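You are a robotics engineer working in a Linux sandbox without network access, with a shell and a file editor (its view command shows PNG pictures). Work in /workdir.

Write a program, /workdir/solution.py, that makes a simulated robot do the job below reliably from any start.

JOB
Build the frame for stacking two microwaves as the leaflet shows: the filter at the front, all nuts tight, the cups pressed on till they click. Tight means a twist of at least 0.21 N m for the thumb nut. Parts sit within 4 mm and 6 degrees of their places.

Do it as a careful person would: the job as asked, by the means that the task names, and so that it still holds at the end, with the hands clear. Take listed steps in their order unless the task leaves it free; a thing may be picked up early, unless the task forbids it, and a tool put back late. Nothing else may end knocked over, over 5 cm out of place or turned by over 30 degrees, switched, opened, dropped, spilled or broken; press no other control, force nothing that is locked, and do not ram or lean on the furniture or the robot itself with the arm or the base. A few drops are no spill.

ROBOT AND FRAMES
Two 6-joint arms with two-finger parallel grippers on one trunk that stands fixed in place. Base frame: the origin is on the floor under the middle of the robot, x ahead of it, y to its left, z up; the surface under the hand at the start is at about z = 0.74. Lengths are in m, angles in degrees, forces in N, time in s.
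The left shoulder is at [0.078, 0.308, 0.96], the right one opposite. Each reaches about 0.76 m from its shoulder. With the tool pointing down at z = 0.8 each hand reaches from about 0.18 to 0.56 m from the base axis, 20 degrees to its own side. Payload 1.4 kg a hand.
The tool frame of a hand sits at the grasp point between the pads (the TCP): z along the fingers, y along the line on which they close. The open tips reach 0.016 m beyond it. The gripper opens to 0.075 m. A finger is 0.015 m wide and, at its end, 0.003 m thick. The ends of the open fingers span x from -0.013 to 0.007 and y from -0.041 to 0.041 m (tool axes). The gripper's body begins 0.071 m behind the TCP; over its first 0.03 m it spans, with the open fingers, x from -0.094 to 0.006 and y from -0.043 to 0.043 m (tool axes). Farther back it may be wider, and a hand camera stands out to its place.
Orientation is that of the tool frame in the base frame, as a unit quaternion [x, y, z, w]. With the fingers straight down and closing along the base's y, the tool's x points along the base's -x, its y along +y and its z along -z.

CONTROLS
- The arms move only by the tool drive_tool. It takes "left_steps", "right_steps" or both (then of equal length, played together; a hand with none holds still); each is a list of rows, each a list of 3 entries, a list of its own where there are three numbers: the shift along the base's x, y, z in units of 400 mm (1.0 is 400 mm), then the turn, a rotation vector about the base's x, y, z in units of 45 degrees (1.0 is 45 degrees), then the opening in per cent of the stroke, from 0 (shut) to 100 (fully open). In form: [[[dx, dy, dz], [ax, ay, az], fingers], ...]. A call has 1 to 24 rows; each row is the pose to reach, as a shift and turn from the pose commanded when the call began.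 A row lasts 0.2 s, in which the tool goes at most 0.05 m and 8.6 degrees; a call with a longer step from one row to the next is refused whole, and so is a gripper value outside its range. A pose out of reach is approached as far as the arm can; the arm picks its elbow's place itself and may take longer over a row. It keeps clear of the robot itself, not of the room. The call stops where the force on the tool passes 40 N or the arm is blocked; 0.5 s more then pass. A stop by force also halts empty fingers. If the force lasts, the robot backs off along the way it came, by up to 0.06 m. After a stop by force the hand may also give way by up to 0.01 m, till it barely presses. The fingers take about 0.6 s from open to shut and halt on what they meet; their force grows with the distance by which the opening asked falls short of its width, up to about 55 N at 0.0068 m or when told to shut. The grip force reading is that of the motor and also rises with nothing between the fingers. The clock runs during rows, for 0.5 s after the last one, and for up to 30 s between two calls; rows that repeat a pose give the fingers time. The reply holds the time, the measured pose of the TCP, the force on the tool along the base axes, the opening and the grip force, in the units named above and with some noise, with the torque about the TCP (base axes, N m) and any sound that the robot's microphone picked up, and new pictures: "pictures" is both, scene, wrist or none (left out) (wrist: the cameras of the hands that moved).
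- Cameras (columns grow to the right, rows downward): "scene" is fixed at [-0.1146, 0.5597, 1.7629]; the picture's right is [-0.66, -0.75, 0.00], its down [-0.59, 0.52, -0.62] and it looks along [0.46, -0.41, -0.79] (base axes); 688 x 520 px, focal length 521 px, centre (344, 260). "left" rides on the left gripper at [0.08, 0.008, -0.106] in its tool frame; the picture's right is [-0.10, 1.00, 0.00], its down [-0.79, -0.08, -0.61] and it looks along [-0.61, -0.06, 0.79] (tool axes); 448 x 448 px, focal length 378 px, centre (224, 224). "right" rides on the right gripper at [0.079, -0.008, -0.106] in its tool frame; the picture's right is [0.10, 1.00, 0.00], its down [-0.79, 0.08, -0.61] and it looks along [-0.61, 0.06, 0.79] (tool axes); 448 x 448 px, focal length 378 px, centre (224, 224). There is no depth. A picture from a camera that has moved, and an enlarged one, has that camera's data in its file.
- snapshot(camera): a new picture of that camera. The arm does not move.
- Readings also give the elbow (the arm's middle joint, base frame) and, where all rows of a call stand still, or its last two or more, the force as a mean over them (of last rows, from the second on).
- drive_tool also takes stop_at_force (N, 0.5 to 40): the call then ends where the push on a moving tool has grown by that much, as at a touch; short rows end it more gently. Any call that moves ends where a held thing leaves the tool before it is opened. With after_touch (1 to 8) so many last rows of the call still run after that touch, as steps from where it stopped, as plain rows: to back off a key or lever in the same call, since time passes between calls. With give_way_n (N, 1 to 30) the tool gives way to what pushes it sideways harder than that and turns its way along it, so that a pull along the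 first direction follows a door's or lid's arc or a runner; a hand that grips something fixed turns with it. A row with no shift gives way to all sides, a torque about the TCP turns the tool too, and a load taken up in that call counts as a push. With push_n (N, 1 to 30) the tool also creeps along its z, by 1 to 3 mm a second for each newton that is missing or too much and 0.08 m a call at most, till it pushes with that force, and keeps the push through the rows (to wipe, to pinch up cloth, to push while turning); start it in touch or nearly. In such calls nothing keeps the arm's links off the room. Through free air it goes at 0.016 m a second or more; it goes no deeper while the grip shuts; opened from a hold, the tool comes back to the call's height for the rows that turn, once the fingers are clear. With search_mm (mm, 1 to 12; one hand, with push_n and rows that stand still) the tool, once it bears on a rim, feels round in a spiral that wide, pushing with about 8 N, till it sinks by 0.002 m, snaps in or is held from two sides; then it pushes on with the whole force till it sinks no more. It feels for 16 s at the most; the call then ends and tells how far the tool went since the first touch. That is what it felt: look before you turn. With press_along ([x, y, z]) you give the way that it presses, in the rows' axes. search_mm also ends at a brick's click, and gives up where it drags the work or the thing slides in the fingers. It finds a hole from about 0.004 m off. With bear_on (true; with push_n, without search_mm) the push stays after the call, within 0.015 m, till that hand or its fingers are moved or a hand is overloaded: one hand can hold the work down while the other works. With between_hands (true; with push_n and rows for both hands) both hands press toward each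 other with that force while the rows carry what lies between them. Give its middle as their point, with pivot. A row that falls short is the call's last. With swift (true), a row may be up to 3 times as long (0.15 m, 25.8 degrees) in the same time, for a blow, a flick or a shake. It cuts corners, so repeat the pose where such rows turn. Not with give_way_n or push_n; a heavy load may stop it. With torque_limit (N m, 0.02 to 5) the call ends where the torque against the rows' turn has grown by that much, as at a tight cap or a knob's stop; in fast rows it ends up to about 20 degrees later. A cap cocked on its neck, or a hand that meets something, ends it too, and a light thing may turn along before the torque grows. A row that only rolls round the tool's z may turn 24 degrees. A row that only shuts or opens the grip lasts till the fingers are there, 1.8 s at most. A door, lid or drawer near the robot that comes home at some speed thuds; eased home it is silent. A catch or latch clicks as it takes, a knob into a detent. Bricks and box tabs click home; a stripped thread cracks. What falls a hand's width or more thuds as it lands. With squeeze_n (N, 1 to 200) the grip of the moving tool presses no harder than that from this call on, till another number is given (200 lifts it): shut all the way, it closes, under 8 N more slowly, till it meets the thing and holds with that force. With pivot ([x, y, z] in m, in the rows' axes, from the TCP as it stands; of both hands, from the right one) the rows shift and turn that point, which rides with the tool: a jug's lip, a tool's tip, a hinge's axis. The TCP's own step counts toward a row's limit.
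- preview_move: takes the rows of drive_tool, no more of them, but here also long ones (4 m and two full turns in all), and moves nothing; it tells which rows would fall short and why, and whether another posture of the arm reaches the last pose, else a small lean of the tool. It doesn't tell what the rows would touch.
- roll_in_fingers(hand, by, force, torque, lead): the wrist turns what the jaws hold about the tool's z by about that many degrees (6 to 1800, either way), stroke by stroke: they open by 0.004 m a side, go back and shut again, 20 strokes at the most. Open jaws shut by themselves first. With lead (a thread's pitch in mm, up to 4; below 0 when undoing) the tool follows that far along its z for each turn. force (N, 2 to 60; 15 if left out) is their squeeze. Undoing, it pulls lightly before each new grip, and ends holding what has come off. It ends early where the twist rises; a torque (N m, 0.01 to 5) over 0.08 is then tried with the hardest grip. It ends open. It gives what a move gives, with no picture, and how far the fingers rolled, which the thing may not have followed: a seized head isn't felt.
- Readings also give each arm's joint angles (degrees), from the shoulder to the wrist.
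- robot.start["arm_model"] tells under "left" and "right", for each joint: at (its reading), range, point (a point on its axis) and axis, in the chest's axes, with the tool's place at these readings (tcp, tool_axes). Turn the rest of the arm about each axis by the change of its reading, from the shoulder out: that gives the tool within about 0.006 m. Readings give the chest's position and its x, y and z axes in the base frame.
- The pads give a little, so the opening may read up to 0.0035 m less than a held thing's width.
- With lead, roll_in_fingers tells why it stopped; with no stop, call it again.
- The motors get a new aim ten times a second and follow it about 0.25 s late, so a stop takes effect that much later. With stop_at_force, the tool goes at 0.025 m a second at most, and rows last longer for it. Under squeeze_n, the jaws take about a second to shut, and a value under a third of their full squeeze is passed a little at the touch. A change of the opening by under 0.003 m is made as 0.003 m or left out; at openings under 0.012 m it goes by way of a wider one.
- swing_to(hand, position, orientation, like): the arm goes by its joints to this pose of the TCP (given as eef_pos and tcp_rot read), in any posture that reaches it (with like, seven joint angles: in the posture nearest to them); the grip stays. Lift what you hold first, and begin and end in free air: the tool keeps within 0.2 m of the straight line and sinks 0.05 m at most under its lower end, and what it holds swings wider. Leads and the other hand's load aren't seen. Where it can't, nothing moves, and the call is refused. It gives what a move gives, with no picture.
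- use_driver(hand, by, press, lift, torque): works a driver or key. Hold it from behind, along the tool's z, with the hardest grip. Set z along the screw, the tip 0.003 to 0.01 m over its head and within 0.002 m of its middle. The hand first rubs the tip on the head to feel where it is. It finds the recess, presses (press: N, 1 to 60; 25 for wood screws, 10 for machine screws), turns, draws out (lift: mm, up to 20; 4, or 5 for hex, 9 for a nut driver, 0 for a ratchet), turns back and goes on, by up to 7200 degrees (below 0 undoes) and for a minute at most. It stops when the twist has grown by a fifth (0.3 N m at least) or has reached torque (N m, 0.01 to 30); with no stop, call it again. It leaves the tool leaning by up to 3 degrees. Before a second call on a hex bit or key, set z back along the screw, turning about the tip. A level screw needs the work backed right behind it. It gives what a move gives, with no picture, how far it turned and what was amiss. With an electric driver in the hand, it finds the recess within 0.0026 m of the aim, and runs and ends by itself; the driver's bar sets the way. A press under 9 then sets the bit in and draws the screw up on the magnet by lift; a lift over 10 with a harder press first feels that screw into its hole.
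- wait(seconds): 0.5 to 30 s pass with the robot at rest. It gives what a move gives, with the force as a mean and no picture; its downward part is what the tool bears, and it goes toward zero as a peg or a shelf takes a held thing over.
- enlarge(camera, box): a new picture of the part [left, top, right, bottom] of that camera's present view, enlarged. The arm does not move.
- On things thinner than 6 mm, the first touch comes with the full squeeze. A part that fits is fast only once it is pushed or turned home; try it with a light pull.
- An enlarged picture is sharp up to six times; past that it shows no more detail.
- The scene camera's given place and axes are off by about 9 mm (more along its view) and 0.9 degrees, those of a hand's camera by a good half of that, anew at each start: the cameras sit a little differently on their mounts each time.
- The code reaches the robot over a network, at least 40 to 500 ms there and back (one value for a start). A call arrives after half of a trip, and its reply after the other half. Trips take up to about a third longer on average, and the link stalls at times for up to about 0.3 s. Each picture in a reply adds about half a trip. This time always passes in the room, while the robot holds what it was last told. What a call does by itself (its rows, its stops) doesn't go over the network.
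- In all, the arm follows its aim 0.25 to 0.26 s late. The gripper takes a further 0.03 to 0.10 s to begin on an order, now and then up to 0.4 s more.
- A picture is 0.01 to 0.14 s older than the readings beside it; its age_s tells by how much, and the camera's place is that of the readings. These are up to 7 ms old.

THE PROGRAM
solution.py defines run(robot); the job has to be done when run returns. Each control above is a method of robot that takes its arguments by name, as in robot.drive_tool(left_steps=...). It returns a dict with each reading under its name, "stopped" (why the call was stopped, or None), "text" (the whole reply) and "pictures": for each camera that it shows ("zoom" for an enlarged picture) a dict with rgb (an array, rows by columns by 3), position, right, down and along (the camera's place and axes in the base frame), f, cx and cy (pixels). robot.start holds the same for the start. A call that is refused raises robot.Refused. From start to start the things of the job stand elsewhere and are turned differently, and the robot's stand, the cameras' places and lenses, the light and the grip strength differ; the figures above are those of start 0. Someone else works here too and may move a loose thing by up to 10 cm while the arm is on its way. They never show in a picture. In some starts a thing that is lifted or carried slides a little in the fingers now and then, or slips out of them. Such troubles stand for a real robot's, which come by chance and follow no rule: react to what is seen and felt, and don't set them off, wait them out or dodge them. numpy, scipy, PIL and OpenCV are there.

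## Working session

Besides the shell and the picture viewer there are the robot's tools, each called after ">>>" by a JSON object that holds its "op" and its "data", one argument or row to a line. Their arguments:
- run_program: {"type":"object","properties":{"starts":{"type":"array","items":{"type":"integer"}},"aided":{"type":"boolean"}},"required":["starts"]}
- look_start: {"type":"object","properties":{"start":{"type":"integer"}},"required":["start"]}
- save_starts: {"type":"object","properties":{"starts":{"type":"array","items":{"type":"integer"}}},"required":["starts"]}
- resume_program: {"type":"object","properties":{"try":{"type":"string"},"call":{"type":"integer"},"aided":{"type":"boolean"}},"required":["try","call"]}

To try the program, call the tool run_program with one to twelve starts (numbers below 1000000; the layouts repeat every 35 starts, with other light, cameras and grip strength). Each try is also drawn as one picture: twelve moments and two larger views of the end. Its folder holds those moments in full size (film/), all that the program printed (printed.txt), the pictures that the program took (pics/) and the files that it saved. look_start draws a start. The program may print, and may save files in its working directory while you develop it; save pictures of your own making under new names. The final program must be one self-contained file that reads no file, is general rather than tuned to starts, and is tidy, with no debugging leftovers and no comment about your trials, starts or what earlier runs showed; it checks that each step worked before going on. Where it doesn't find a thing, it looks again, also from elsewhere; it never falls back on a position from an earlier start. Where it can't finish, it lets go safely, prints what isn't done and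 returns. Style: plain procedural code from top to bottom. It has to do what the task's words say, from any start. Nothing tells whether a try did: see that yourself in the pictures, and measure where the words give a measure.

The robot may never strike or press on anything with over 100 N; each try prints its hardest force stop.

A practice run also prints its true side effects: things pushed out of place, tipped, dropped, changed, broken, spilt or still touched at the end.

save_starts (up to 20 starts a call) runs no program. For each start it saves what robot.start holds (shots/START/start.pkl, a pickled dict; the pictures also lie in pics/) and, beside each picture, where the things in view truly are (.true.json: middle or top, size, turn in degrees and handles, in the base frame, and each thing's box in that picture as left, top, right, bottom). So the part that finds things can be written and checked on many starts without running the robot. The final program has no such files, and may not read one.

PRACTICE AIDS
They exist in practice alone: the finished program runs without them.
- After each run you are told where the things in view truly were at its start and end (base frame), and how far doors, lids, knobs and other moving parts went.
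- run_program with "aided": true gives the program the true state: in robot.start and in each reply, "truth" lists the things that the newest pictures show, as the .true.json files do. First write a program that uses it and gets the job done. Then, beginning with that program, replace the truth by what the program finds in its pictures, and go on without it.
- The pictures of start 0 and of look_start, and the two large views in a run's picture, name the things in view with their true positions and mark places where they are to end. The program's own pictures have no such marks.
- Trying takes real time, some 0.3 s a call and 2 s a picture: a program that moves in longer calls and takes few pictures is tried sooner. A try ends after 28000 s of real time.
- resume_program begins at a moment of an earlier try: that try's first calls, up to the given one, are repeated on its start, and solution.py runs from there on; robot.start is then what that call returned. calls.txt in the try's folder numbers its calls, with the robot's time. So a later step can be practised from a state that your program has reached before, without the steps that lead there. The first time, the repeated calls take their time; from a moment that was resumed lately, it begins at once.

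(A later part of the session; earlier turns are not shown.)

```bash
cd /workdir; cat src/10_geometry.py src/20_shapes.py src/30_filter.py
```

```text
"""Builds the stacking frame for two microwaves with two soft arms.

One Kalman filter holds the errors of both arms and cameras and the pose of
every part. Edge models of the parts, fitted to the pictures, feed it.
Lengths are in metres, joint angles in degrees, poses are 4 x 4 matrices.
"""
import contextlib
import math

import cv2
import numpy as np
from scipy.ndimage import gaussian_filter1d
from scipy.spatial import ConvexHull
from scipy.spatial.transform import Rotation

MM = 0.001
DEG = math.pi / 180
TABLE = 0.74
SIDE = {'left': 1, 'right': -1}
OTHER = {'left': 'right', 'right': 'left'}
RANDOM = np.random.default_rng(1)


# ---------------------------------------------------------------- poses

def shift(x=0.0, y=0.0, z=0.0):
    pose = np.eye(4)
    pose[:3, 3] = x, y, z
    return pose


def turn(axis, degrees):
    i, j = (axis + 1) % 3, (axis + 2) % 3
    pose = np.eye(4)
    pose[i, i] = pose[j, j] = math.cos(degrees * DEG)
    pose[j, i] = math.sin(degrees * DEG)
    pose[i, j] = -pose[j, i]
    return pose


def twist(six):
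    """The pose that a shift and a rotation vector stand for."""
    pose = shift(*six[:3])
    pose[:3, :3] = cv2.Rodrigues(np.array(six[3:], float))[0]
    return pose


def untwist(pose):
    return np.r_[pose[:3, 3], Rotation.from_matrix(pose[:3, :3]).as_rotvec()]


def inverse(pose):
    back = np.eye(4)
    back[:3, :3] = pose[:3, :3].T
    back[:3, 3] = -pose[:3, :3].T @ pose[:3, 3]
    return back


def about(point, step, rotation):
    """The motion that turns by a rotation vector about a point, and shifts that point by a step."""
    return shift(*point) @ twist(np.r_[step, rotation]) @ shift(*-np.array(point))


def adjoint(pose):
    """Carries a small twist from a pose's own axes into its parent's."""
    out = np.zeros((6, 6))
    out[:3, :3] = out[3:, 3:] = pose[:3, :3]
    out[:3, 3:] = np.cross(pose[:3, 3], pose[:3, :3].T).T
    return out


def moved(pose, points):
    return np.asarray(points, float) @ pose[:3, :3].T + pose[:3, 3]


def between(a, b, share):
    step = untwist(inverse(a) @ b)
    return a @ twist(step * share)


def angle_between(a, b):
    cosine = (np.sum(a[:3, :3] * b[:3, :3]) - 1) / 2
    return math.acos(min(1.0, max(-1.0, cosine))) / DEG


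def spread(x, y, z, about_x, about_y, about_z):
    """A covariance from deviations in millimetres and degrees."""
    return np.diag(np.array([x * MM, y * MM, z * MM,
                             about_x * DEG, about_y * DEG, about_z * DEG]) ** 2)


DOWN = turn(1, 180)


def pointing(yaw=0.0, tilt=0.0, side=0.0):
    """The tool turned by yaw, its fingers tilted forward and sideways from straight down."""
    return turn(2, yaw) @ turn(0, side) @ turn(1, -tilt) @ DOWN


# ---------------------------------------------------------------- arm kinematics

LOW = np.array([-148.0, -88, 19, -88, 2, -118])
HIGH = np.array([173.0, 118, 175, 88, 178, 118])
USABLE_LOW = LOW + (0, 0, 16, 0, 0, 0)  # the elbow does not really straighten as far as it reads
JOINT_AXIS = (2, 1, 1, 1, 0, 2)
FLANGE = shift(-0.044, 0, -0.1663) @ DOWN


def arm_frames(hand, q):
    """The frame behind each of the six joints, then the tool's."""
    s = SIDE[hand]
    frames = [shift(0.06, 0.3 * s, 0.96) @ turn(2, -s * q[0])]
    frames.append(frames[-1] @ shift(0.02) @ turn(1, q[1]))
    frames.append(frames[-1] @ shift(z=0.264) @ turn(1, q[2] - 90))
    frames.append(frames[-1] @ shift(0.245, 0, 0.06) @ turn(1, q[3] - 90))
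    frames.append(frames[-1] @ shift(z=-0.074) @ turn(0, s * (q[4] - 90)))
    frames.append(frames[-1] @ turn(2, s * q[5]))
    frames.append(frames[-1] @ FLANGE)
    return np.array(frames)


def joint_twists(hand, frames):
    """One column for each joint: the twist about the origin for a radian of it."""
    s = SIDE[hand]
    axes = frames[range(6), :3, JOINT_AXIS] * np.array([-s, 1, 1, 1, s, s])[:, None]
    return np.c_[np.cross(frames[:6, :3, 3], axes), axes].T


def arm_joints(hand, tool):
    """The joint angles for a tool pose, or None out of reach."""
    s = SIDE[hand]
    wrist = tool[:3, 3] - 0.044 * tool[:3, 0] - 0.1663 * tool[:3, 2] - [0.06, 0.3 * s, 0.96]
    swing = math.atan2(wrist[1], wrist[0]) / DEG
    local = turn(2, -swing) @ tool
    pitch = math.atan2(local[0, 2], -local[2, 2])
    side = math.asin(min(1.0, max(-1.0, local[1, 2]))) / DEG
    out = math.hypot(wrist[0], wrist[1]) - 0.02 - 0.074 * math.sin(pitch)
    up = wrist[2] + 0.074 * math.cos(pitch)
    upper, fore = 0.264, math.hypot(0.245, 0.06)
    cosine = (out ** 2 + up ** 2 - upper ** 2 - fore ** 2) / (2 * upper * fore)
    if abs(cosine) > 1:
        return None
    bend = math.acos(cosine)
    shoulder = math.atan2(out, up) - math.atan2(fore * math.sin(bend), upper + fore * cosine)
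    elbow = bend + math.atan2(0.06, 0.245)
    rest = turn(0, -side) @ turn(1, pitch / DEG) @ local @ DOWN
    return np.array([-s * swing, shoulder / DEG, elbow / DEG, 180 - (pitch + shoulder + elbow) / DEG,
                     90 + s * side, s * math.atan2(rest[1, 0], rest[0, 0]) / DEG])


def weight_torques(hand, q, load=None):
    """What the arm's weight, and a load (mass, place in the tool frame), do to each joint."""
    frames = arm_frames(hand, q)
    at = frames[:, :3, 3]
    masses = [(1, 1.3, (at[1] + at[2]) / 2), (2, 0.9, (at[2] + at[3]) / 2),
              (3, 0.45, (at[3] + at[4]) / 2), (4, 0.35, at[4]),
              (5, 0.8, moved(frames[6], (-0.044, 0, -0.1)))]
    if load:
        masses.append((5, load[0], moved(frames[6], load[1])))
    wrenches = np.zeros((6, 6))
    for last, mass, place in masses:
        wrenches[:last + 1] += 9.81 * mass * np.array([0, 0, -1, -place[1], place[0], 0])
    return np.sum(wrenches * joint_twists(hand, frames).T, axis=1)


# ---------------------------------------------------------------- shapes, in millimetres

def block(x, y, z):
    return np.array([(a, b, c) for a in x for b in y for c in z], float)


def ring(x, y, z, radius, count=48):
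    angles = np.linspace(0, 2 * math.pi, count + 1)
    return np.c_[x + radius * np.cos(angles), y + radius * np.sin(angles), np.full(count + 1, z)]


def drum(x, y, z, radius):
    return np.vstack([ring(x, y, end, radius, 12)[:-1] for end in z])


def outline(corners):
    return [np.array([a, b], float) for a, b in zip(corners, list(corners[1:]) + [corners[0]])]


def rectangle(x, y, z):
    return outline([(x[0], y[0], z), (x[1], y[0], z), (x[1], y[1], z), (x[0], y[1], z)])


def uprights(corners, z):
    return [np.array([(x, y, z[0]), (x, y, z[1])], float) for x, y in corners]


def block_edges(x, y, z):
    return rectangle(x, y, z[0]) + rectangle(x, y, z[1]) + uprights([(a, b) for a in x for b in y], z)


def hull_planes(points):
    """Rows (normal, offset) that are negative inside the points' hull, in metres."""
    return np.unique(np.round(ConvexHull(np.asarray(points) * MM).equations, 6), axis=0)


def filling(corners, step):
    """Balls (x, y, z, radius) that roughly fill the box round some corners, in metres."""
    low, high = corners.min(axis=0), corners.max(axis=0)
    radius = min((high - low).min() / 2, step / 2)
    axes = [np.linspace(a + radius, b - radius, int(math.ceil((b - a - 2 * radius) / step)) + 1)
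            for a, b in zip(low, high)]
    return np.array([(*centre, radius) for centre in block(*axes)]) * MM


def shape(solids, edges=(), rounds=(), mass=0.0):
    """Convex solids for hiding and touching, sampled edges, and upright cylinders for their outlines."""
    points, tangents, groups = [np.zeros((0, 3))], [np.zeros((0, 3))], []
    for group, line in enumerate(edges):
        for a, b in zip(line[:-1], line[1:]):
            length = np.linalg.norm(b - a)
            count = int(math.ceil(length / (0.7 if length < 60 else 1.5)))
            points.append(a + (b - a) * (np.arange(count)[:, None] + 0.5) / count)
            tangents.append(np.tile((b - a) / length, (count, 1)))
            groups += [group] * count
    corners = np.vstack(solids)
    return dict(points=np.vstack(points) * MM, tangents=np.vstack(tangents), groups=np.array(groups, int),
                rounds=np.array(rounds, float) * MM, solids=[hull_planes(solid) for solid in solids],
                corners=corners * MM, size=np.ptp(corners, axis=0).max() * MM, mass=mass,
                balls=np.vstack([filling(solid, 12) for solid in solids]))


STUDS = [(x, y) for x in (-130, 130) for y in (-230, 230)]


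def plate_shape():
    solids = [block((-160, 160), (-260, 260), (0, 3))]
    edges = rectangle((-159.7, 159.7), (-259.7, 259.7), 2.7) + rectangle((-110, -70), (-70, 70), 3.4)
    for x, y in STUDS:
        boss = (x - 9.5, x + 9.5), (y - 9.5, y + 9.5), (3, 11)
        solids += [block(*boss), drum(x, y, (3, 83), 4)]
        edges += [ring(x, y, 82.8, 3.45, 16)]
    return shape(solids, edges, [(x, y, 14, 81, 3.9) for x, y in STUDS])


def pillar_shape():
    edges = []
    for quarter in range(4):
        face = []
        for z in (-25, 25):
            face += [np.array(pair, float) for pair in (
                [(20, -20, z), (20, -3.3, z)], [(20, 3.3, z), (20, 20, z)], [(10.55, -10.55, z), (10.55, 10.55, z)])]
        face += uprights([(20, 20)], (-25, 25)) + uprights([(20, -2.25), (20, 2.25)], (-21, 21))
        edges += [moved(turn(2, 90 * quarter), line) for line in face]
    return shape([block((-20, 20), (-20, 20), (-25, 25))], edges, mass=0.05)


def panel_shape(length, mass, slots=()):
    sides = (-length / 2, length / 2), (-1.5, 1.5), (-24, 24)
    edges = block_edges(*sides)
    for x in slots:
        for y in sides[1]:
            edges += outline([(x - 4, y, -14.75), (x + 4, y, -14.75), (x + 4, y, 14.75), (x - 4, y, 14.75)])
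    return shape([block(*sides)], edges, mass=mass)


def rail_shape():
    sides = (-205, 232.5), (-22.5, 22.5), (-5, 5)
    edges = block_edges(*sides) + rectangle((213.25, 220.25), (-10.75, 10.75), 5)
    edges += [ring(x, 0, 5, 4.95, 24) for x in (-130, 130)] + [ring(x, 0, 12, 4.0, 24) for x in (-180, 180)]
    return shape([block(*sides)] + [drum(x, 0, (5, 12), 4.5) for x in (-180, 180)], edges, mass=0.45)


def nut_shape():
    edges = [ring(0, 0, 7.25, 14), ring(0, 0, 7.25, 4.35), ring(0, 0, -2.75, 14.2), ring(0, 0, -7.25, 8),
             ring(0, 0, -7.25, 4.35)]
    return shape([drum(0, 0, (-2.75, 7.25), 14.3), drum(0, 0, (-7.25, -2.75), 8)], edges,
                 [(0, 0, -2.5, 7, 14.4)], mass=0.02)


def cup_shape():
    edges = [ring(0, 0, -9, 20), ring(0, 0, 9, 20), ring(0, 0, 9, 17.45)]
    return shape([drum(0, 0, (-9, 9), 20)], edges, [(0, 0, -9, 9, 20)], mass=0.02)


def stop_shape():
    body, tongue = ((-7, 7), (-18, 18), (-15.5, 24.5)), ((-2.75, 2.75), (-9.5, 9.5), (-24.5, -15.5))
    rounded = (-6.6, 6.6), (-17.6, 17.6), (-15.1, 24.1)
    return shape([block(*rounded), block(*tongue)], block_edges(*rounded) + block_edges(*tongue), mass=0.02)


PANELS = ('short vent', 'long vent', 'filter')
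SHAPE = {
    'plate': plate_shape(), 'pillar': pillar_shape(), 'rail': rail_shape(), 'filter': panel_shape(430, 0.07),
    'short vent': panel_shape(230, 0.15, range(-80, 81, 20)), 'long vent': panel_shape(430, 0.28, range(-180, 181, 20)),
    'nut': nut_shape(), 'cup': cup_shape(), 'stop': stop_shape(),
}

# A finger's cross-sections in the tool frame: z, x from, x to, thickness.
FINGER = np.array([(16, -7, 5, 3), (0, -20, 5, 6), (-22, -40, 4, 11), (-38, -60, 3, 19), (-57, -97, 2, 27)], float)
FINGER_SOLIDS = {s: [hull_planes(np.vstack([block((a, b), (0, s * thick), (z,)) for z, a, b, thick in FINGER[i:i + 2]]))
                     for i in range(len(FINGER) - 1)] for s in (1, -1)}
TOOL_BLOCKS = [block((-97, 2), (-46, 46), (-85, -57)), block((-75, -13), (-31, 31), (-200, -85)),
               block((-142, -75), (-31, 31), (-215, -140)), block((70, 101), (-20, 20), (-135, -106)),
               block((-15, 75), (-16, 16), (-160, -128))]
LINK_BLOCKS = {1: block((-40, 40), (-45, 45), (-35, 300)), 2: block((-35, 280), (-42, 42), (-30, 98)),
               3: block((-35, 35), (-35, 35), (-100, 30))}
ROBOT_BLOCKS = [block((-400, 158), (-425, 425), (798, 848)), block((-60, 60), (-80, 80), (848, 1400))] + [
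    block((10, 115), (y - 50, y + 50), (848, 1000)) for y in (-300, 300)]


def finger_balls():
    balls = []
    for z in (14.5, 10, 5, 0, -6, -13, -21, -30, -40, -50):
        a, b, thick = (np.interp(-z, -FINGER[:, 0], FINGER[:, i]) for i in (1, 2, 3))
        for x in np.linspace(a + thick / 2, b - thick / 2, int((b - a) / max(thick, 5)) + 1):
            balls.append((x, thick / 2, z, thick / 2))
    return np.array(balls) * MM


FINGER_BALLS = finger_balls()
TOOL_BALLS = np.vstack([filling(corners, 26) for corners in TOOL_BLOCKS]) + (0, 0, 0, 0.004)
LINK_BALLS = {link: filling(corners, 80) for link, corners in LINK_BLOCKS.items()}
TOOL_SOLIDS = [hull_planes(corners) for corners in TOOL_BLOCKS]
LINK_SOLIDS = {link: hull_planes(corners) for link, corners in LINK_BLOCKS.items()}
ROBOT_SOLIDS = [hull_planes(corners) for corners in ROBOT_BLOCKS]
TABLE_SOLID = hull_planes(block((100, 1200), (-1000, 1000), (600, 740)))
LEAFLET_SOLID = hull_planes(np.vstack([block((290, 500), (-330, 330), (0,)), block((400, 500), (-330, 330), (320,))]))


def placed(planes, pose, grow=0.0):
    planes = planes @ inverse(pose)
    planes[:, 3] -= grow
    return planes


def arm_solids(hand, grow=0.0):
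    frames = true_frames(hand, true_joints(hand))
    solids = [placed(planes, frames[link], grow) for link, planes in LINK_SOLIDS.items()]
    solids += [placed(planes, frames[6], grow) for planes in TOOL_SOLIDS]
    for s, pieces in FINGER_SOLIDS.items():
        solids += [placed(planes, frames[6] @ shift(y=s * ARM[hand]['opening'] / 2), grow) for planes in pieces]
    return solids


def body_solids(name, grow=0.0):
    pose = where(name)
    return [placed(planes, pose, grow) for planes in SHAPE[BODY[name]['kind']]['solids']]


def things():
    return [name for name, body in BODY.items() if body['kind']]


def bundle(solids):
    """All planes in one array, with the row at which each solid begins."""
    return np.vstack(solids), np.cumsum([0] + [len(planes) for planes in solids[:-1]])


# ---------------------------------------------------------------- the filter

SIZE = 248
BODY = {}    # name: kind, parent, pose in the parent's frame, columns in the filter
ARM = {}     # hand: readings, command, error terms, what it holds
FILTER = {}  # covariance, free columns
ARM_TERMS = np.r_[[0.0] * 6, 0.045, 0.1, 0.3, 0.9, 0.16, -0.1, 0.56, [0.0] * 6]
ARM_TERMS_SPREAD = np.r_[[2.5] * 6, 0.03, 0.06, 0.25, 0.4, 0.08, 0.08, 0.15, [0.04] * 6]
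POSTURE = ('q', 'rounding', 'swung')
WANDER = np.array([0.03, 0.03, 0.04, 0.05, 0.05, 0.07])


def put_body(name, kind, parent, pose, cov):
    """Enters a body, or enters it anew, knowing nothing of it but this."""
    columns = BODY[name]['columns'] if name in BODY else FILTER['free'].pop()
    BODY[name] = dict(kind=kind, parent=parent, pose=pose, columns=columns)
    FILTER['cov'][columns] = FILTER['cov'][:, columns] = 0
    FILTER['cov'][columns, columns] = cov


def forget(name):
    FILTER['free'].append(BODY.pop(name)['columns'])


def wander_columns(hand):
    return slice(ARM[hand]['columns'].stop - 6, ARM[hand]['columns'].stop)


def loosen(name, cov):
    """Adds to the doubt about a body's pose, or about a hand's joint angles."""
    columns = wander_columns(name) if name in SIDE else BODY[name]['columns']
    FILTER['cov'][columns, columns] += cov


def weight_of(hand):
    held = ARM[hand]['held']
    return held and (SHAPE[BODY[held]['kind']]['mass'] * ARM[hand]['share'], BODY[held]['pose'][:3, 3])


def error_terms(hand, q):
    """How zero offsets, flex, backlash, the shortfall of a stretched arm and wander add to the joint readings."""
    torques, each = weight_torques(hand, q, weight_of(hand)), np.eye(6)
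    backlash = np.c_[each[3] * math.tanh(torques[3] / 0.3), each[0] * ARM[hand]['swung']]
    shortfall = np.array([0, -0.488, 1, -0.512, 0, 0]) / math.tan(np.clip(q[2] - 13.8, 17, 90) * DEG) ** 2
    return np.c_[each, np.diag(torques)[:, 1:5], backlash, shortfall, each]


def joint_errors(hand, q):
    return error_terms(hand, q) @ ARM[hand]['terms']


def true_joints(hand):
    return ARM[hand]['q'] + joint_errors(hand, ARM[hand]['q'])


def true_frames(hand, q):
    return BODY[hand + ' base']['pose'] @ arm_frames(hand, q)


def locate(name):
    """A body's or hand's pose in the room, and its twist's derivative by the filter's state."""
    if name is None:
        return np.eye(4), np.zeros((6, SIZE))
    if name in SIDE:
        arm = ARM[name]
        terms = error_terms(name, arm['q'])
        frames = true_frames(name, arm['q'] + terms @ arm['terms'])
        slope = locate(name + ' base')[1]
        slope[:, arm['columns']] = joint_twists(name, frames) @ terms * DEG
        return frames[6] @ arm['rounding'], slope
    pose, slope = locate(BODY[name]['parent'])
    pose = pose @ BODY[name]['pose']
    slope[:, BODY[name]['columns']] = adjoint(pose)
    return pose, slope


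def where(name):
    if name is None or name in SIDE:
        return locate(name)[0]
    return where(BODY[name]['parent']) @ BODY[name]['pose']


def relative(name, frame):
    """A body's pose in another's frame, with the derivative of its twist in its own axes."""
    pose, slope = locate(name)
    base, base_slope = locate(frame)
    return inverse(base) @ pose, adjoint(inverse(pose)) @ (slope - base_slope)


def doubt(name, frame):
    slope = relative(name, frame)[1]
    return slope @ FILTER['cov'] @ slope.T


def correct(change):
    for body in BODY.values():
        body['pose'] = body['pose'] @ twist(change[body['columns']])
    for arm in ARM.values():
        arm['terms'] = arm['terms'] + change[arm['columns']]


def fuse(name, frame, measured, information, pull=0.0):
    """Takes in a measured pose of one body in another's frame."""
    pose, slope = relative(name, frame)
    cross = FILTER['cov'] @ slope.T
    gain = cross @ np.linalg.inv(np.eye(6) + 1.002 * information @ slope @ cross)
    cov = FILTER['cov'] - gain @ information @ cross.T
    FILTER['cov'] = (cov + cov.T) / 2
    correct(gain @ (pull + information @ untwist(inverse(pose) @ measured)))


def adjust(prior, sightings):
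    """Solves for the state from a prior (covariance, poses, arm terms) and all plate sightings at once."""
    cov, poses, terms = prior
    now = {hand: {key: arm[key] for key in POSTURE} for hand, arm in ARM.items()}
    for _ in range(3):
        normal, gradient, back = np.zeros((SIZE, SIZE)), np.zeros(SIZE), np.zeros(SIZE)
        for name, pose in poses.items():
            back[BODY[name]['columns']] = untwist(inverse(BODY[name]['pose']) @ pose)
        for hand, arm in ARM.items():
            back[arm['columns']] = terms[hand] - arm['terms']
        for hand, posture, fit in sightings:
            ARM[hand].update(posture)
            pose, slope = relative('plate', hand + ' camera')
            wander = slope[:, ARM[hand]['columns']][:, -6:] * WANDER
            slope[:, ARM[hand]['columns']][:, -6:] = 0
            blur = np.linalg.inv(np.eye(6) + fit['information'] @ wander @ wander.T)
            normal += slope.T @ blur @ fit['information'] @ slope
            gradient += slope.T @ blur @ (fit['pull'] + fit['information'] @ untwist(inverse(pose) @ fit['pose']))
        blend = np.linalg.inv(np.eye(SIZE) + cov @ normal)
        correct(blend @ (cov @ gradient + back))
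    FILTER['cov'] = (blend @ cov + cov @ blend.T) / 2
    for hand, posture in now.items():
        ARM[hand].update(posture)


def assume(name, frame, pose, cov):
    """Takes in that a body has about this pose in another's frame."""
    fuse(name, frame, pose, np.linalg.inv(cov))


def attach(name, parent):
    """Lets a body ride with another from now on."""
    pose, slope = relative(name, parent)
    step = np.eye(SIZE)
    step[BODY[name]['columns']] = slope
    FILTER['cov'] = step @ FILTER['cov'] @ step.T
    BODY[name].update(parent=parent, pose=pose)


def take_readings(reply):
    """Notes where the arms are; their wander is forgotten as the joints move on."""
    for hand, arm in ARM.items():
        q = np.array(reply[hand + '_joint angles'], float)[[0, 1, 3, 4, 5, 6]]
        read = shift(*reply[hand + '_eef_pos'])
        read[:3, :3] = Rotation.from_quat(reply[hand + '_tcp_rot']).as_matrix()
        travel = q - arm.get('q', q)
        keep = np.exp(-np.linalg.norm(travel) / 40 - 0.05 * (np.abs(travel).max() > 0.15))
        wander = wander_columns(hand)
        FILTER['cov'][wander] *= keep
        FILTER['cov'][:, wander] *= keep
        FILTER['cov'][wander, wander] += np.diag(WANDER ** 2 * (1 - keep ** 2))
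        arm['terms'][-6:] *= keep
        arm.update(q=q, read=read, rounding=inverse(arm_frames(hand, q)[6]) @ read,
                   swung=float(np.clip(arm['swung'] + travel[0] / 0.14, -1, 1)),
                   opening=reply[hand + '_opening'], squeeze=reply[hand + '_gripper_force'],
                   force=np.array(reply[hand + '_contact_force'], float), twist=reply[hand + '_wrist_torque'][2])


def camera_pose(picture):
    pose = shift(*picture['position'])
    axes = np.array([picture['right'], picture['down'], picture['along']], float).T
    pose[:3, :3] = Rotation.from_matrix(axes).as_matrix()
    return pose


def start_filter(start):
    for table in (BODY, ARM, FILTER):
        table.clear()
    count = len(ARM_TERMS)
    FILTER.update(cov=np.zeros((SIZE, SIZE)), free=[slice(i - 6, i) for i in range(SIZE, 2 * count, -6)])
    for hand, columns in zip(SIDE, (slice(0, count), slice(count, 2 * count))):
        FILTER['cov'][columns, columns] = np.diag(ARM_TERMS_SPREAD ** 2)
        ARM[hand] = dict(columns=columns, terms=ARM_TERMS.copy(), held=None, share=1.0, swung=0.0, grip=100.0)
        foot = shift(0.06, 0.3 * SIDE[hand], 0.96)
        to_foot = adjoint(foot)
        put_body(hand + ' base', None, None, foot @ turn(1, -0.9) @ inverse(foot),
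                 to_foot @ spread(3, 3, 5, 0.5, 0.4, 0.3) @ to_foot.T)
    take_readings(start)
    for hand, arm in ARM.items():
        mount = inverse(arm['read']) @ camera_pose(start['pictures'][hand])
        put_body(hand + ' camera', None, hand, mount, spread(3, 3, 7, 0.6, 0.6, 0.6))
        arm.update(command=arm['read'], synced=False, margin=0.008, berth=0.02)
```

```bash
cd /workdir; cat src/40_vision.py src/45_discover.py
```

```text
# ---------------------------------------------------------------- fitting edges to pictures

def opponent(rgb):
    red, green, blue = np.moveaxis(rgb.astype(np.float32), 2, 0)
    return np.dstack([(red + green + blue) / 3, (red - blue) * 0.6, (red + blue - 2 * green) * 0.35])


def make_view(picture, camera):
    """Edges are found in the picture's tones, but placed in linear light, where blur does not shift them."""
    rgb = picture['rgb']
    return dict(camera=camera, rgb=rgb, f=picture['f'], centre=np.array([picture['cx'], picture['cy']]),
                size=np.array(rgb.shape[1::-1]), tones=opponent(rgb), light=opponent(((rgb + 14.0) / 269) ** 2.4))


def project(view, points):
    """Pixels of points given in the camera's frame."""
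    return points[..., :2] / np.maximum(points[..., 2:], MM) * view['f'] + view['centre']


def in_picture(view, points, border=4):
    pixels = project(view, points)
    return (points[..., 2] > 0.02) & np.all((pixels > border) & (pixels < view['size'] - border), axis=-1)


def hidden(eye, points, solids, slack=0.0):
    """Which points have a solid between them and the eye, more than the slack before them."""
    planes, starts = bundle(solids)
    near = planes[:, :3] @ eye + planes[:, 3]
    far = points @ planes[:, :3].T + planes[:, 3]
    cut = near / (near - far + 1e-12)
    enter = np.maximum.reduceat(np.where(near > 0, np.where(far > 0, 2, cut), -1), starts, axis=1)
    leave = np.minimum.reduceat(np.where((near <= 0) & (far > 0), cut, 1), starts, axis=1)
    before = 1 - slack / np.linalg.norm(points - eye, axis=1, keepdims=True)
    return np.any((enter > 0) & (enter < np.minimum(leave, before)), axis=1)


def in_sight(view, points, name=None):
    """Which points of the room nothing known hides from the camera, the named body apart."""
    eye = where(view['camera'])[:3, 3]
    columns = BODY[view['camera']]['columns']
    grow = MM + math.sqrt(FILTER['cov'][columns, columns][0, 0])
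    robot = ROBOT_SOLIDS + arm_solids('left', grow) + arm_solids('right', grow)
    seen = ~hidden(eye, points, robot)
    others = [planes for other in things() if other != name for planes in body_solids(other)]
    return seen & ~hidden(eye, points, others, 4 * MM) if others else seen


def squashing(name):
    """How the fingers deform a body: a held cup goes oval."""
    body = BODY[name]
    if body['kind'] != 'cup' or body['parent'] not in SIDE:
        return np.eye(4)
    narrow = min(1.0, ARM[body['parent']]['opening'] / 0.039)
    axes = turn(2, math.atan2(-body['pose'][1, 0], body['pose'][1, 1]) / DEG)
    return axes @ np.diag([1 + 0.2 * (1 - narrow), narrow, 1, 1]) @ axes.T


def stand_out(kind, eye, points, tangents, groups):
    """Which edge points can be made out: not a vent's slots at a grazing angle, and of the black filter only its outline."""
    if kind == 'filter':
        faces_seen = np.sum((eye * np.sign(points) > np.abs(points)) & (np.abs(tangents) < 0.5), axis=1)
        return (faces_seen == 1) & (np.abs(tangents[:, 1]) < 0.5)
    return kind not in PANELS or (groups < 12) | (abs(eye[1]) > 0.27 * np.linalg.norm(eye - points, axis=1))


def own_samples(view, name, pose, spacing=4):
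    """Visible points on a body's edges, with tangents and edge numbers; pose is in the camera's frame."""
    form, squash = SHAPE[BODY[name]['kind']], squashing(name)
    pose = pose @ squash
    eye = np.linalg.inv(pose)[:3, 3]
    points, tangents, groups = [form['points']], [form['tangents']], [form['groups']]
    for number, (x, y, low, high, radius) in enumerate(form['rounds']):
        distance = math.hypot(eye[0] - x, eye[1] - y)
        heights = np.arange(low + 0.5 * MM, high, 0.7 * MM)
        for side in (0, 1) if distance > radius * 1.2 else ():
            angle = math.atan2(eye[1] - y, eye[0] - x) + (2 * side - 1) * math.acos(radius / distance)
            points.append(block([x + radius * math.cos(angle)], [y + radius * math.sin(angle)], heights))
            tangents.append(np.tile((0, 0, 1.0), (len(heights), 1)))
            groups.append(np.full(len(heights), 500 + 2 * number + side))
    points, tangents, groups = np.vstack(points), np.vstack(tangents), np.concatenate(groups)
    keep = np.flatnonzero(in_picture(view, moved(pose, points)) & stand_out(BODY[name]['kind'], eye, points, tangents, groups))
    if len(keep) > 1:
        steps = np.linalg.norm(np.diff(project(view, moved(pose, points[keep])), axis=0), axis=1)
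        walked = np.cumsum(np.where(np.diff(keep) == 1, np.minimum(steps, spacing), 0))
        keep = keep[1:][np.diff(walked // spacing, prepend=0) > 0]
    keep = keep[~hidden(eye, points[keep], [placed(planes, np.eye(4), -0.3 * MM) for planes in form['solids']])]
    keep = keep[in_sight(view, moved(where(view['camera']) @ pose, points[keep]), name)]
    return moved(squash, points[keep]), moved(squash, tangents[keep]), groups[keep]


def edge_samples(view, names, pose):
    """The samples of some bodies that move as one, in the frame of the first."""
    samples = []
    for number, name in enumerate(names):
        own = inverse(where(names[0])) @ where(name)
        points, tangents, groups = own_samples(view, name, pose @ own)
        samples.append((moved(own, points), tangents @ own[:3, :3].T, groups + 1000 * number))
    return [np.concatenate(column) for column in zip(*samples)]


def edge_geometry(view, pose, points, tangents):
    """Pixels, their edge normals, and how the pixels move along those with the body's twist and scale."""
    seen = moved(pose, points)
    pixels = project(view, seen)
    along = project(view, moved(pose, points + tangents * 1e-4)) - pixels
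    normals = np.c_[along[:, 1], -along[:, 0]] / (np.linalg.norm(along, axis=1, keepdims=True) + 1e-12)
    rate = np.c_[normals, -np.sum(normals * seen[:, :2], axis=1) / seen[:, 2]] * view['f'] / seen[:, 2:]
    rate = rate @ pose[:3, :3]
    return pixels, normals, np.c_[rate, np.cross(points, rate), np.sum(rate * points, axis=1)]


def nearest_edges(view, pixels, normals, reach):
    """How far along each normal the picture's edge lies, and how strong it is."""
    offsets = np.arange(-reach - 3, reach + 4)
    along = np.c_[-normals[:, 1], normals[:, 0]]
    grid = (pixels[:, None, None] - 0.5 + normals[:, None, None] * offsets[:, None]
            + along[:, None, None] * np.array([-1.5, -0.5, 0.5, 1.5])[:, None, None])
    grid = grid.reshape(len(pixels), -1, 2).astype(np.float32)
    strips = cv2.remap(view['light'], grid, None, cv2.INTER_LINEAR, borderMode=cv2.BORDER_REPLICATE)
    strips = strips.reshape(len(pixels), 4, len(offsets), 3).mean(axis=1)
    slopes = np.linalg.norm(gaussian_filter1d(strips, 0.8, axis=1, order=1), axis=2)
    before, middle, after = slopes[:, 2:-4], slopes[:, 3:-3], slopes[:, 4:-2]
    peaks = middle * (middle >= before) * (middle >= after) * 112 / strips[:, 3:-3, 0] ** 0.583
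    best = np.argmax(peaks / (peaks + 4) * np.exp(-0.5 * (offsets[3:-3] / (0.7 * reach)) ** 2), axis=1)
    a, b, c = (values[np.arange(len(best)), best] for values in (before, middle, after))
    fine = np.clip(0.5 * (a - c) / np.minimum(a - 2 * b + c, -1e-6), -0.6, 0.6)
    return best - reach + fine, peaks[np.arange(len(best)), best]


def edge_map(view):
    """For twelve directions of the normal and each pixel, the nearest edge pixel of that direction."""
    if 'edges' not in view:
        smooth = cv2.GaussianBlur(view['tones'], (0, 0), 1.0)
        dx, dy = cv2.Sobel(smooth, cv2.CV_32F, 1, 0), cv2.Sobel(smooth, cv2.CV_32F, 0, 1)
        edges = cv2.Canny(dx.astype(np.int16), dy.astype(np.int16), 12, 22, L2gradient=True) > 0
        angle = np.arctan2(2 * (dx * dy).sum(axis=2), (dx * dx - dy * dy).sum(axis=2)) / 2 / math.pi * 12
        maps = []
        for direction in range(12):
            own = edges & (np.abs((angle - direction + 6) % 12 - 6) < 1.1)
            labels = cv2.distanceTransformWithLabels(np.uint8(~own), cv2.DIST_L2, 3, labelType=cv2.DIST_LABEL_PIXEL)[1]
            maps.append(np.float32(np.vstack([(-999, -999), np.argwhere(own)[:, ::-1] + 0.5]))[labels])
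        view.update(edges=np.array(maps), contours=np.uint8(edges))
    return view['edges']


def search_edges(view, names, pose, cov):
    """A few good poses within a covariance of this one: many random starts are drawn to the nearest edges."""
    points, tangents, groups = edge_samples(view, names, pose)
    if len(points) < 12:
        return []
    pick = np.argsort(RANDOM.random(len(points)) * np.sqrt(np.bincount(groups)[groups]))[:120]
    points = points[pick]
    _, normals, rates = edge_geometry(view, pose, points, tangents[pick])
    rates = rates[:, :6]
    width = math.sqrt(np.trace(rates.T @ rates @ cov) / len(points))
    if width < 0.7:
        return []
    direction = np.round(np.arctan2(normals[:, 1], normals[:, 0]) / math.pi * 12).astype(int) % 12
    outer = (rates[:, :, None] * rates[:, None, :]).reshape(-1, 36)
    prior = np.linalg.inv(cov)
    count = int(np.clip(60 * width, 80, 1200))
    twists = RANDOM.normal(size=(count, 6)) @ np.linalg.cholesky(cov).T * 1.2
    scales = 2 * max(width / 2, 1) ** RANDOM.random((count, 1))
    for step in range(13):
        turned = pose[:3, :3] @ Rotation.from_rotvec(twists[:, 3:]).as_matrix()
        seen = points @ turned.transpose(0, 2, 1) + moved(pose, twists[:, :3])[:, None]
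        pixels = project(view, seen)
        column, row = np.moveaxis(np.clip(pixels, 0, view['size'] - 1).astype(int), 2, 0)
        gaps = edge_map(view)[direction, row, column] - pixels
        squares = np.sum(gaps ** 2, axis=2)
        scores = np.mean(1 / (1 + squares / (2.5 if step > 7 else 6)), axis=1)
        order = np.argsort(0.003 * np.sum((twists @ prior) * twists, axis=1) - scores)
        if step == 12:
            break
        weights = 0.3 / scales ** 2 / (1 + squares / scales ** 2) ** 2
        normal = (weights @ outer).reshape(-1, 6, 6) + 2 * prior
        gradient = (weights * np.sum(gaps * normals, axis=2)) @ rates - twists @ prior * (step > 3)
        twists = twists + np.linalg.solve(normal, gradient[:, :, None])[:, :, 0]
        scales = np.maximum(scales * 0.7, 1.5)
        if step in (3, 5, 7):
            twists, scales = twists[order[:len(order) // 3 + 8]], scales[order[:len(order) // 3 + 8]]
    best = []
    for six in twists[order]:
        if all(np.abs(rates @ (six - other)).max() > 2.5 for other in best):
            best.append(six)
    return [pose @ twist(six) for six in best[:3]]


def fit_edges(view, names, pose, expected, cov):
    """Refines a pose in the camera's frame; gives it with the picture's information and its support."""
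    prior = np.linalg.inv(cov)
    size = SHAPE[BODY[names[0]]['kind']]['size']
    points, tangents, groups = edge_samples(view, names, pose)
    if len(points) < 12:
        return None
    member = groups[:, None] == np.unique(groups)
    unsure = np.where(np.unique(groups) >= 500, 0.4 * MM, 0.1 * MM)
    for reach, tolerance in ((4, 1.5), (3, 1.0), (2, 0.7)):
        pixels, normals, rates = edge_geometry(view, pose, points, tangents)
        gaps, strength = nearest_edges(view, pixels, normals, reach)
        bias = 0.2 ** 2 + (unsure * view['f'] / np.linalg.norm(moved(pose, points), axis=1).mean()) ** 2
        offset = untwist(inverse(expected) @ pose)
        step = np.zeros(6)
        for _ in range(3):
            left = gaps - rates[:, :6] @ step
            weights = (strength > 1.2) / (0.25 ** 2 + (1.5 / (strength + 1e-3)) ** 2) / (1 + (left / tolerance) ** 2) ** 2
            table = np.c_[rates, gaps]
            shared = (member * weights[:, None]).T @ table
            normal = (table.T * weights) @ table - (shared.T / (1 / bias + weights @ member)) @ shared
            normal -= np.outer(normal[:, 6], normal[6]) / (normal[6, 6] + (size / (0.3 * MM)) ** 2)
            information, pull = normal[:6, :6], normal[:6, 7] + normal[:6, :6] @ offset
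            step = np.linalg.solve(information + prior, pull) - offset
        pose = pose @ twist(step)
    left = gaps - rates[:, :6] @ step
    good = (strength > 1.5) & (np.abs(left) < 0.8 + member @ np.sqrt(bias))
    blur = np.linalg.inv(np.eye(6) + information @ spread(0.08, 0.08, 0.08, *[0.15 * MM / size / DEG] * 3))
    offset = offset + step
    shares = (member @ member.sum(axis=0)) ** (-0.5 * (BODY[names[0]]['kind'] == 'filter'))
    return dict(pose=pose, information=blur @ information, pull=blur @ (pull - information @ offset),
                support=np.average(good, weights=shares), count=len(good),
                surprise=math.sqrt(offset @ prior @ offset),
                dbg=(pixels + normals * gaps[:, None], good, points, groups, left, strength, normals))  #dbg


def match(view, name, guesses=(), around=None, riders=()):
    """Fits a body, with its riders, where it is expected or else around each of some guesses at its pose in the room."""
    camera = where(view['camera'])
    expected = inverse(camera) @ where(name)
    cov = doubt(name, view['camera']) + spread(0.05, 0.05, 0.05, 0.02, 0.02, 0.02)
    starts = []
    for pose in [inverse(camera) @ guess for guess in guesses] or [expected]:
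        starts += [pose] + search_edges(view, [name, *riders], pose, around if guesses else cov)
    fits = [fit_edges(view, [name, *riders], pose, expected, cov) for pose in starts]
    return max(filter(None, fits), key=lambda fit: fit['support'] - 0.002 * fit['surprise'] ** 2, default=None)


def sight(view, name, guesses=(), around=None, support=0.5):
    """Measures a body in a picture: True if it is found, False if not, None if it is out of view."""
    fit = match(view, name, guesses, around)
    found = fit and bool(fit['support'] >= support and fit['surprise'] < 6)
    dbg_sight(view, name, fit, found)  #dbg
    if found:
        fuse(name, view['camera'], fit['pose'], fit['information'], fit['pull'])
    return found


def colour_mask(view, colour):
    """Where the picture shows a colour, with the holes in coloured things filled."""
    if colour not in view:
        red, green, blue = np.moveaxis(cv2.GaussianBlur(view['rgb'].astype(np.float32), (0, 0), 0.8) + 4, 2, 0)
        masks = dict(red=(red > 2.1 * green) & (red > 2.1 * blue) & (green < 1.35 * blue) & (red > 50),
                     blue=(blue > 1.45 * red) & (blue > 1.2 * green) & (blue > 24),
                     orange=(red > 0.97 * green) & (green > 1.44 * blue) & (red > 50),
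                     black=np.maximum(red, np.maximum(green, blue)) < max(62, 0.48 * np.median(red[:len(red) // 3])))
        mask = cv2.morphologyEx(np.uint8(masks[colour]), cv2.MORPH_CLOSE, np.ones((5, 5), np.uint8))
        if colour != 'black':
            cv2.drawContours(mask, cv2.findContours(mask, cv2.RETR_EXTERNAL, cv2.CHAIN_APPROX_SIMPLE)[0], -1, 1, -1)
        view[colour] = np.float32(mask)
    return view[colour]


def on_level(view, pixels, height):
    """The points of a level plane that some pixels show."""
    camera = where(view['camera'])
    pixels = np.atleast_2d(pixels)
    rays = np.c_[(pixels - view['centre']) / view['f'], np.ones(len(pixels))] @ camera[:3, :3].T
    return camera[:3, 3] + rays * (height - camera[2, 3]) / np.minimum(rays[:, 2:], -1e-3)


# ---------------------------------------------------------------- finding the small parts by their colour

COLOUR = {'pillar': 'blue', 'nut': 'orange', 'cup': 'black', 'stop': 'red'}
# The ways in which each kind can rest on a level top, the usual one first.
PANEL_RESTS = [shift(z=0.032), shift(z=0.0015) @ turn(0, 90)]
RESTS = {
    'pillar': [shift(z=0.025), shift(z=0.02) @ turn(0, 90)],
    'nut': [shift(z=0.00725), shift(z=0.0145) @ turn(0, 90), shift(z=0.00725) @ turn(0, 180)],
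    'cup': [shift(z=0.009), shift(z=0.02) @ turn(0, 90)],
    'stop': [shift(z=0.0245), shift(z=0.007) @ turn(1, 90), shift(z=0.018) @ turn(0, 90), shift(z=0.0245) @ turn(0, 180)],
    'rail': [shift(z=0.025), shift(z=0.005)], 'short vent': PANEL_RESTS, 'long vent': PANEL_RESTS, 'filter': PANEL_RESTS,
}
COMPASS = ring(0, 0, 0, 1, 16)[:-1, :2]


def new_name(kind):
    return next('%s %d' % (kind, number) for number in range(1, 99) if '%s %d' % (kind, number) not in BODY)


def carried(poses, points):
    """The points as each of several poses places them."""
    return points @ poses[:, :3, :3].transpose(0, 2, 1) + poses[:, None, :3, 3]


def outlines(view, kind, poses):
    """For poses in the camera's frame: the pixel of the part's middle, and the steps from it to its outline."""
    pixels = project(view, carried(poses, SHAPE[kind]['corners']))
    rims = np.take_along_axis(pixels, np.argmax(pixels @ COMPASS.T, axis=1)[:, :, None], axis=1)
    middles = project(view, poses[:, None, :3, 3])
    return middles, np.concatenate([rims, (rims + np.roll(rims, 1, axis=1)) / 2], axis=1) - middles


def sample(image, pixels):
    return cv2.remap(image, np.float32(pixels - 0.5), None, cv2.INTER_LINEAR, borderMode=cv2.BORDER_REPLICATE)


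def colour_share(view, name, pose, rings=(0.45, 0.8)):
    """How much of a part at this pose in the room shows its colour, and how much of it is in sight."""
    kind, camera = BODY[name]['kind'], where(view['camera'])
    local = inverse(camera) @ pose
    middles, steps = outlines(view, kind, local[None])
    pixels = np.concatenate([middles + steps * share for share in rings], axis=1)
    points = np.c_[(pixels[0] - view['centre']) / view['f'], np.ones(pixels.shape[1])] * local[2, 3]
    seen = in_picture(view, points) & in_sight(view, moved(camera, points), name)
    return sample(colour_mask(view, COLOUR[kind]), pixels)[0][seen].sum() / max(seen.sum(), 1), seen.mean()


def rest_guesses(view, kind, pixels):
    """For each way of resting, the pose on the table whose outline best fits the colour round some pixels."""
    mask = cv2.GaussianBlur(colour_mask(view, COLOUR[kind]), (0, 0), 1.5)
    back, level, guesses = inverse(where(view['camera'])), TABLE + 0.004, []
    for rest in RESTS[kind]:
        places = on_level(view, pixels[RANDOM.integers(len(pixels), size=300)], level + rest[2, 3])
        tries = np.c_[places[:, :2], RANDOM.normal((level, 0, 0, 0), (0, 0.02, 0.02, 9), (300, 4))]
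        for scatter in (1, 0.6, 0.35, 0.2):
            poses = np.tile(np.eye(4), (len(tries), 1, 1))
            poses[:, :3, :3] = Rotation.from_euler('ZYX', tries[:, :2:-1]).as_matrix()
            poses[:, :3, 3] = tries[:, :3]
            middles, steps = outlines(view, kind, back @ poses @ rest)
            scores = sum(weight * sample(mask, middles + steps * share).mean(axis=1)
                         for share, weight in ((0.5, 0.3), (0.88, 0.7), (1.14, -0.6)))
            scores -= np.sum((tries[:, 3:5] / 0.9) ** 2, axis=1) + ((tries[:, 2] - level) / 0.05) ** 2
            order = np.argsort(-scores)
            tries = np.repeat(tries[order[:10]], 15, axis=0)
            tries[np.arange(150) % 15 > 0] += RANDOM.normal(0, (0.004, 0.004, 0.003, 0.1, 0.1, 0.3), (140, 6)) * scatter
        guesses.append((scores[order[0]] + 0.08 * (not guesses), poses[order[0]] @ rest))
    return sorted(guesses, key=lambda guess: -guess[0])


def enter_part(view, kind, pixels):
    """Fits a new part of this kind round some pixels, and enters it if it is borne out."""
    name, guesses, fits = new_name(kind), rest_guesses(view, kind, pixels), []
    for score, pose in guesses:
        if score > max(0.8 if kind == 'cup' else 0.55, guesses[0][0] - 0.2):
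            put_body(name, kind, None, pose, spread(5, 5, 5, 8, 8, 8))
            fit = match(view, name, [pose], spread(1.5, 1.5, 1.5, 5, 5, 5))
            if fit:
                fits.append((fit['support'] + score, pose, fit))
    if fits:
        _, pose, fit = max(fits, key=lambda entry: entry[0])
        put_body(name, kind, None, pose, spread(5, 5, 5, 8, 8, 8))
        pose = where(view['camera']) @ fit['pose']
        share, seen = colour_share(view, name, pose)
        beside = colour_share(view, name, pose, (1.2, 1.35))[0]
        found = fit['support'] > 0.6 and share > 0.8 and seen > 0.7 and beside < (0.25 if kind == 'cup' else 0.45)
        dbg_sight(view, name, dict(fit, note='new %s share %.2f seen %.2f beside %.2f' % (['%.2f' % g[0] for g in guesses], share, seen, beside)), found)  #dbg
        if found:
            fuse(name, view['camera'], fit['pose'], fit['information'], fit['pull'])
            return
    if name in BODY:
        forget(name)


def loose(kind):
    return [name for name, body in BODY.items() if body['kind'] == kind and body['parent'] is None]


def review(view, kinds=COLOUR):
    """Brings the loose small parts up to date: measures them, forgets those that are gone, enters new ones."""
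    eye = where(view['camera'])[:3, 3]
    for kind in kinds:
        for name in loose(kind):
            if colour_share(view, name, where(name))[1] > 0.6:
                sight(view, name, support=0.45)
                if colour_share(view, name, where(name))[0] < 0.7:
                    forget(name)
        pixels = np.argwhere(colour_mask(view, COLOUR[kind])[2::4, 2::4])[:, ::-1] * 4 + 2.5
        points = on_level(view, pixels, TABLE + 0.012)
        keep = (np.abs(points - (0.47, 0, TABLE)) < (0.37, 0.85, 1)).all(axis=1) & (np.linalg.norm(points - eye, axis=1) < 0.6)
        if kind == 'stop':
            keep &= (np.abs(moved(inverse(where('plate')), points)[:, :2] - (-0.09, 0)) > (0.036, 0.086)).any(axis=1)
        for _ in range(6):
            keep[keep] = in_sight(view, points[keep])
            if keep.sum() < 8 or not FILTER['free']:
                break
            gaps = np.linalg.norm(points[keep][::keep.sum() // 200 + 1, None] - points, axis=2)
            near = gaps[np.argmax((keep & (gaps < 0.015)).sum(axis=1) - 0.3 * (keep & (gaps < 0.05)).sum(axis=1))]
            if (keep & (near < 0.02)).sum() >= 6:
                enter_part(view, kind, pixels[keep & (near < 0.02)])
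            keep &= near > 0.025


# ---------------------------------------------------------------- finding the rails and panels by their edges

def evidence_in(view):
    """What a view tells for and against edges, by direction and pixel, with its straight lines and dark places."""
    grid = np.dstack(np.meshgrid(*map(np.arange, view['size']))) + np.float32(0.5)
    near = 1 / (1 + np.sum((edge_map(view) - grid) ** 2, axis=3, dtype=np.float32) / 6)
    coarse = grid[4::8, 4::8]
    clear = in_sight(view, on_level(view, coarse.reshape(-1, 2), TABLE + 0.04)).reshape(coarse.shape[:2])
    clear = cv2.erode(cv2.resize(np.float32(clear), view['size']), np.ones((7, 7)), borderValue=0)
    lines = cv2.HoughLinesP(view['contours'] * np.uint8(clear), 1, DEG / 2, 35, minLineLength=45, maxLineGap=4)
    return dict(edges=np.float16([(layer - cv2.blur(layer, (31, 31)) - 0.12) * clear for layer in near]),
                dark=(colour_mask(view, 'black') - 0.5) * clear, pose=where(view['camera']),
                lines=[[on_level(view, ends.reshape(2, 2) + 0.5, level) for level in (0, 1e-3)]
                       for ends in (lines if lines is not None else ())],
                **{key: view[key] for key in ('f', 'centre', 'size')})


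def long_scores(seen, kind, rest, poses):
    """How well one view's evidence bears out a long part at each of some places."""
    form = SHAPE[kind]
    heights = moved(rest, form['points'])[:, 2]
    odds = np.random.default_rng(0).random(len(heights)) * np.bincount(form['groups'])[form['groups']] ** 0.4
    pick = np.argsort(odds + 99 * (heights < heights.min() + MM / 2))[:200]
    local = inverse(seen['pose']) @ poses @ rest
    pixels = project(seen, carried(local, form['points'][pick]))
    steps = project(seen, carried(local, form['points'][pick] + form['tangents'][pick] * MM)) - pixels
    direction = np.round(np.arctan2(-steps[..., 0], steps[..., 1]) / math.pi * 12).astype(int) % 12
    column, row = np.moveaxis(np.clip(pixels, 0, seen['size'] - 1).astype(int), 2, 0)
    scores = seen['edges'][direction, row, column].mean(axis=1, dtype=float)
    if kind == 'filter':
        inside = project(seen, carried(local, block(np.linspace(-0.21, 0.21, 30), (0,), (-0.005, 0.018))))
        column, row = np.moveaxis(np.clip(inside, 0, seen['size'] - 1).astype(int), 2, 0)
        scores += 0.4 * seen['dark'][row, column].mean(axis=1)
    return scores


def long_guess(evidence, kind, rest, near, reach):
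    """The best place for a long part within a reach (along, across, degrees) of a place, with its score."""
    corners = moved(rest, SHAPE[kind]['corners'][:8])
    offsets = block(np.arange(-0.6, 0.6, 0.008) * SHAPE[kind]['size'], np.unique(corners[:, 1]), (corners[:, 2].max(),))
    places = [np.zeros((0, 4, 4))]
    for seen in evidence:
        poses = [np.zeros((0, 4, 4))]
        for low, high in seen['lines']:
            a, b = low + (high - low) * (TABLE + offsets[0, 2]) / 1e-3
            for flip in (0, 180):
                line = shift(*(a + b) / 2) @ turn(2, math.atan2(b[1] - a[1], b[0] - a[0]) / DEG + flip)
                if angle_between(line, near) < reach[2]:
                    centres = moved(line, -offsets)
                    centres = centres[(np.abs(moved(inverse(near), centres)[:, :2]) < reach[:2]).all(axis=1)]
                    poses.append(np.tile(line, (len(centres), 1, 1)))
                    poses[-1][:, :3, 3] = centres
        poses = np.concatenate(poses)
        places.append(poses[np.argsort(-long_scores(seen, kind, rest, poses))[:150]])
    places = np.concatenate(places)
    for scatter in (1, 0.7, 0.4, 0.3) if len(places) else ():
        scores = sum(long_scores(seen, kind, rest, places) for seen in evidence)
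        best = places[np.argsort(-scores)[:20]]
        places = np.array([pose @ twist(RANDOM.normal(0, (0.003, 0.002, 0.001, 0, 0, 0.012)) * scatter * (i > 0))
                           for pose in best for i in range(15)])
    return (scores.max(), best[0] @ rest) if len(places) else (0.0, None)
```

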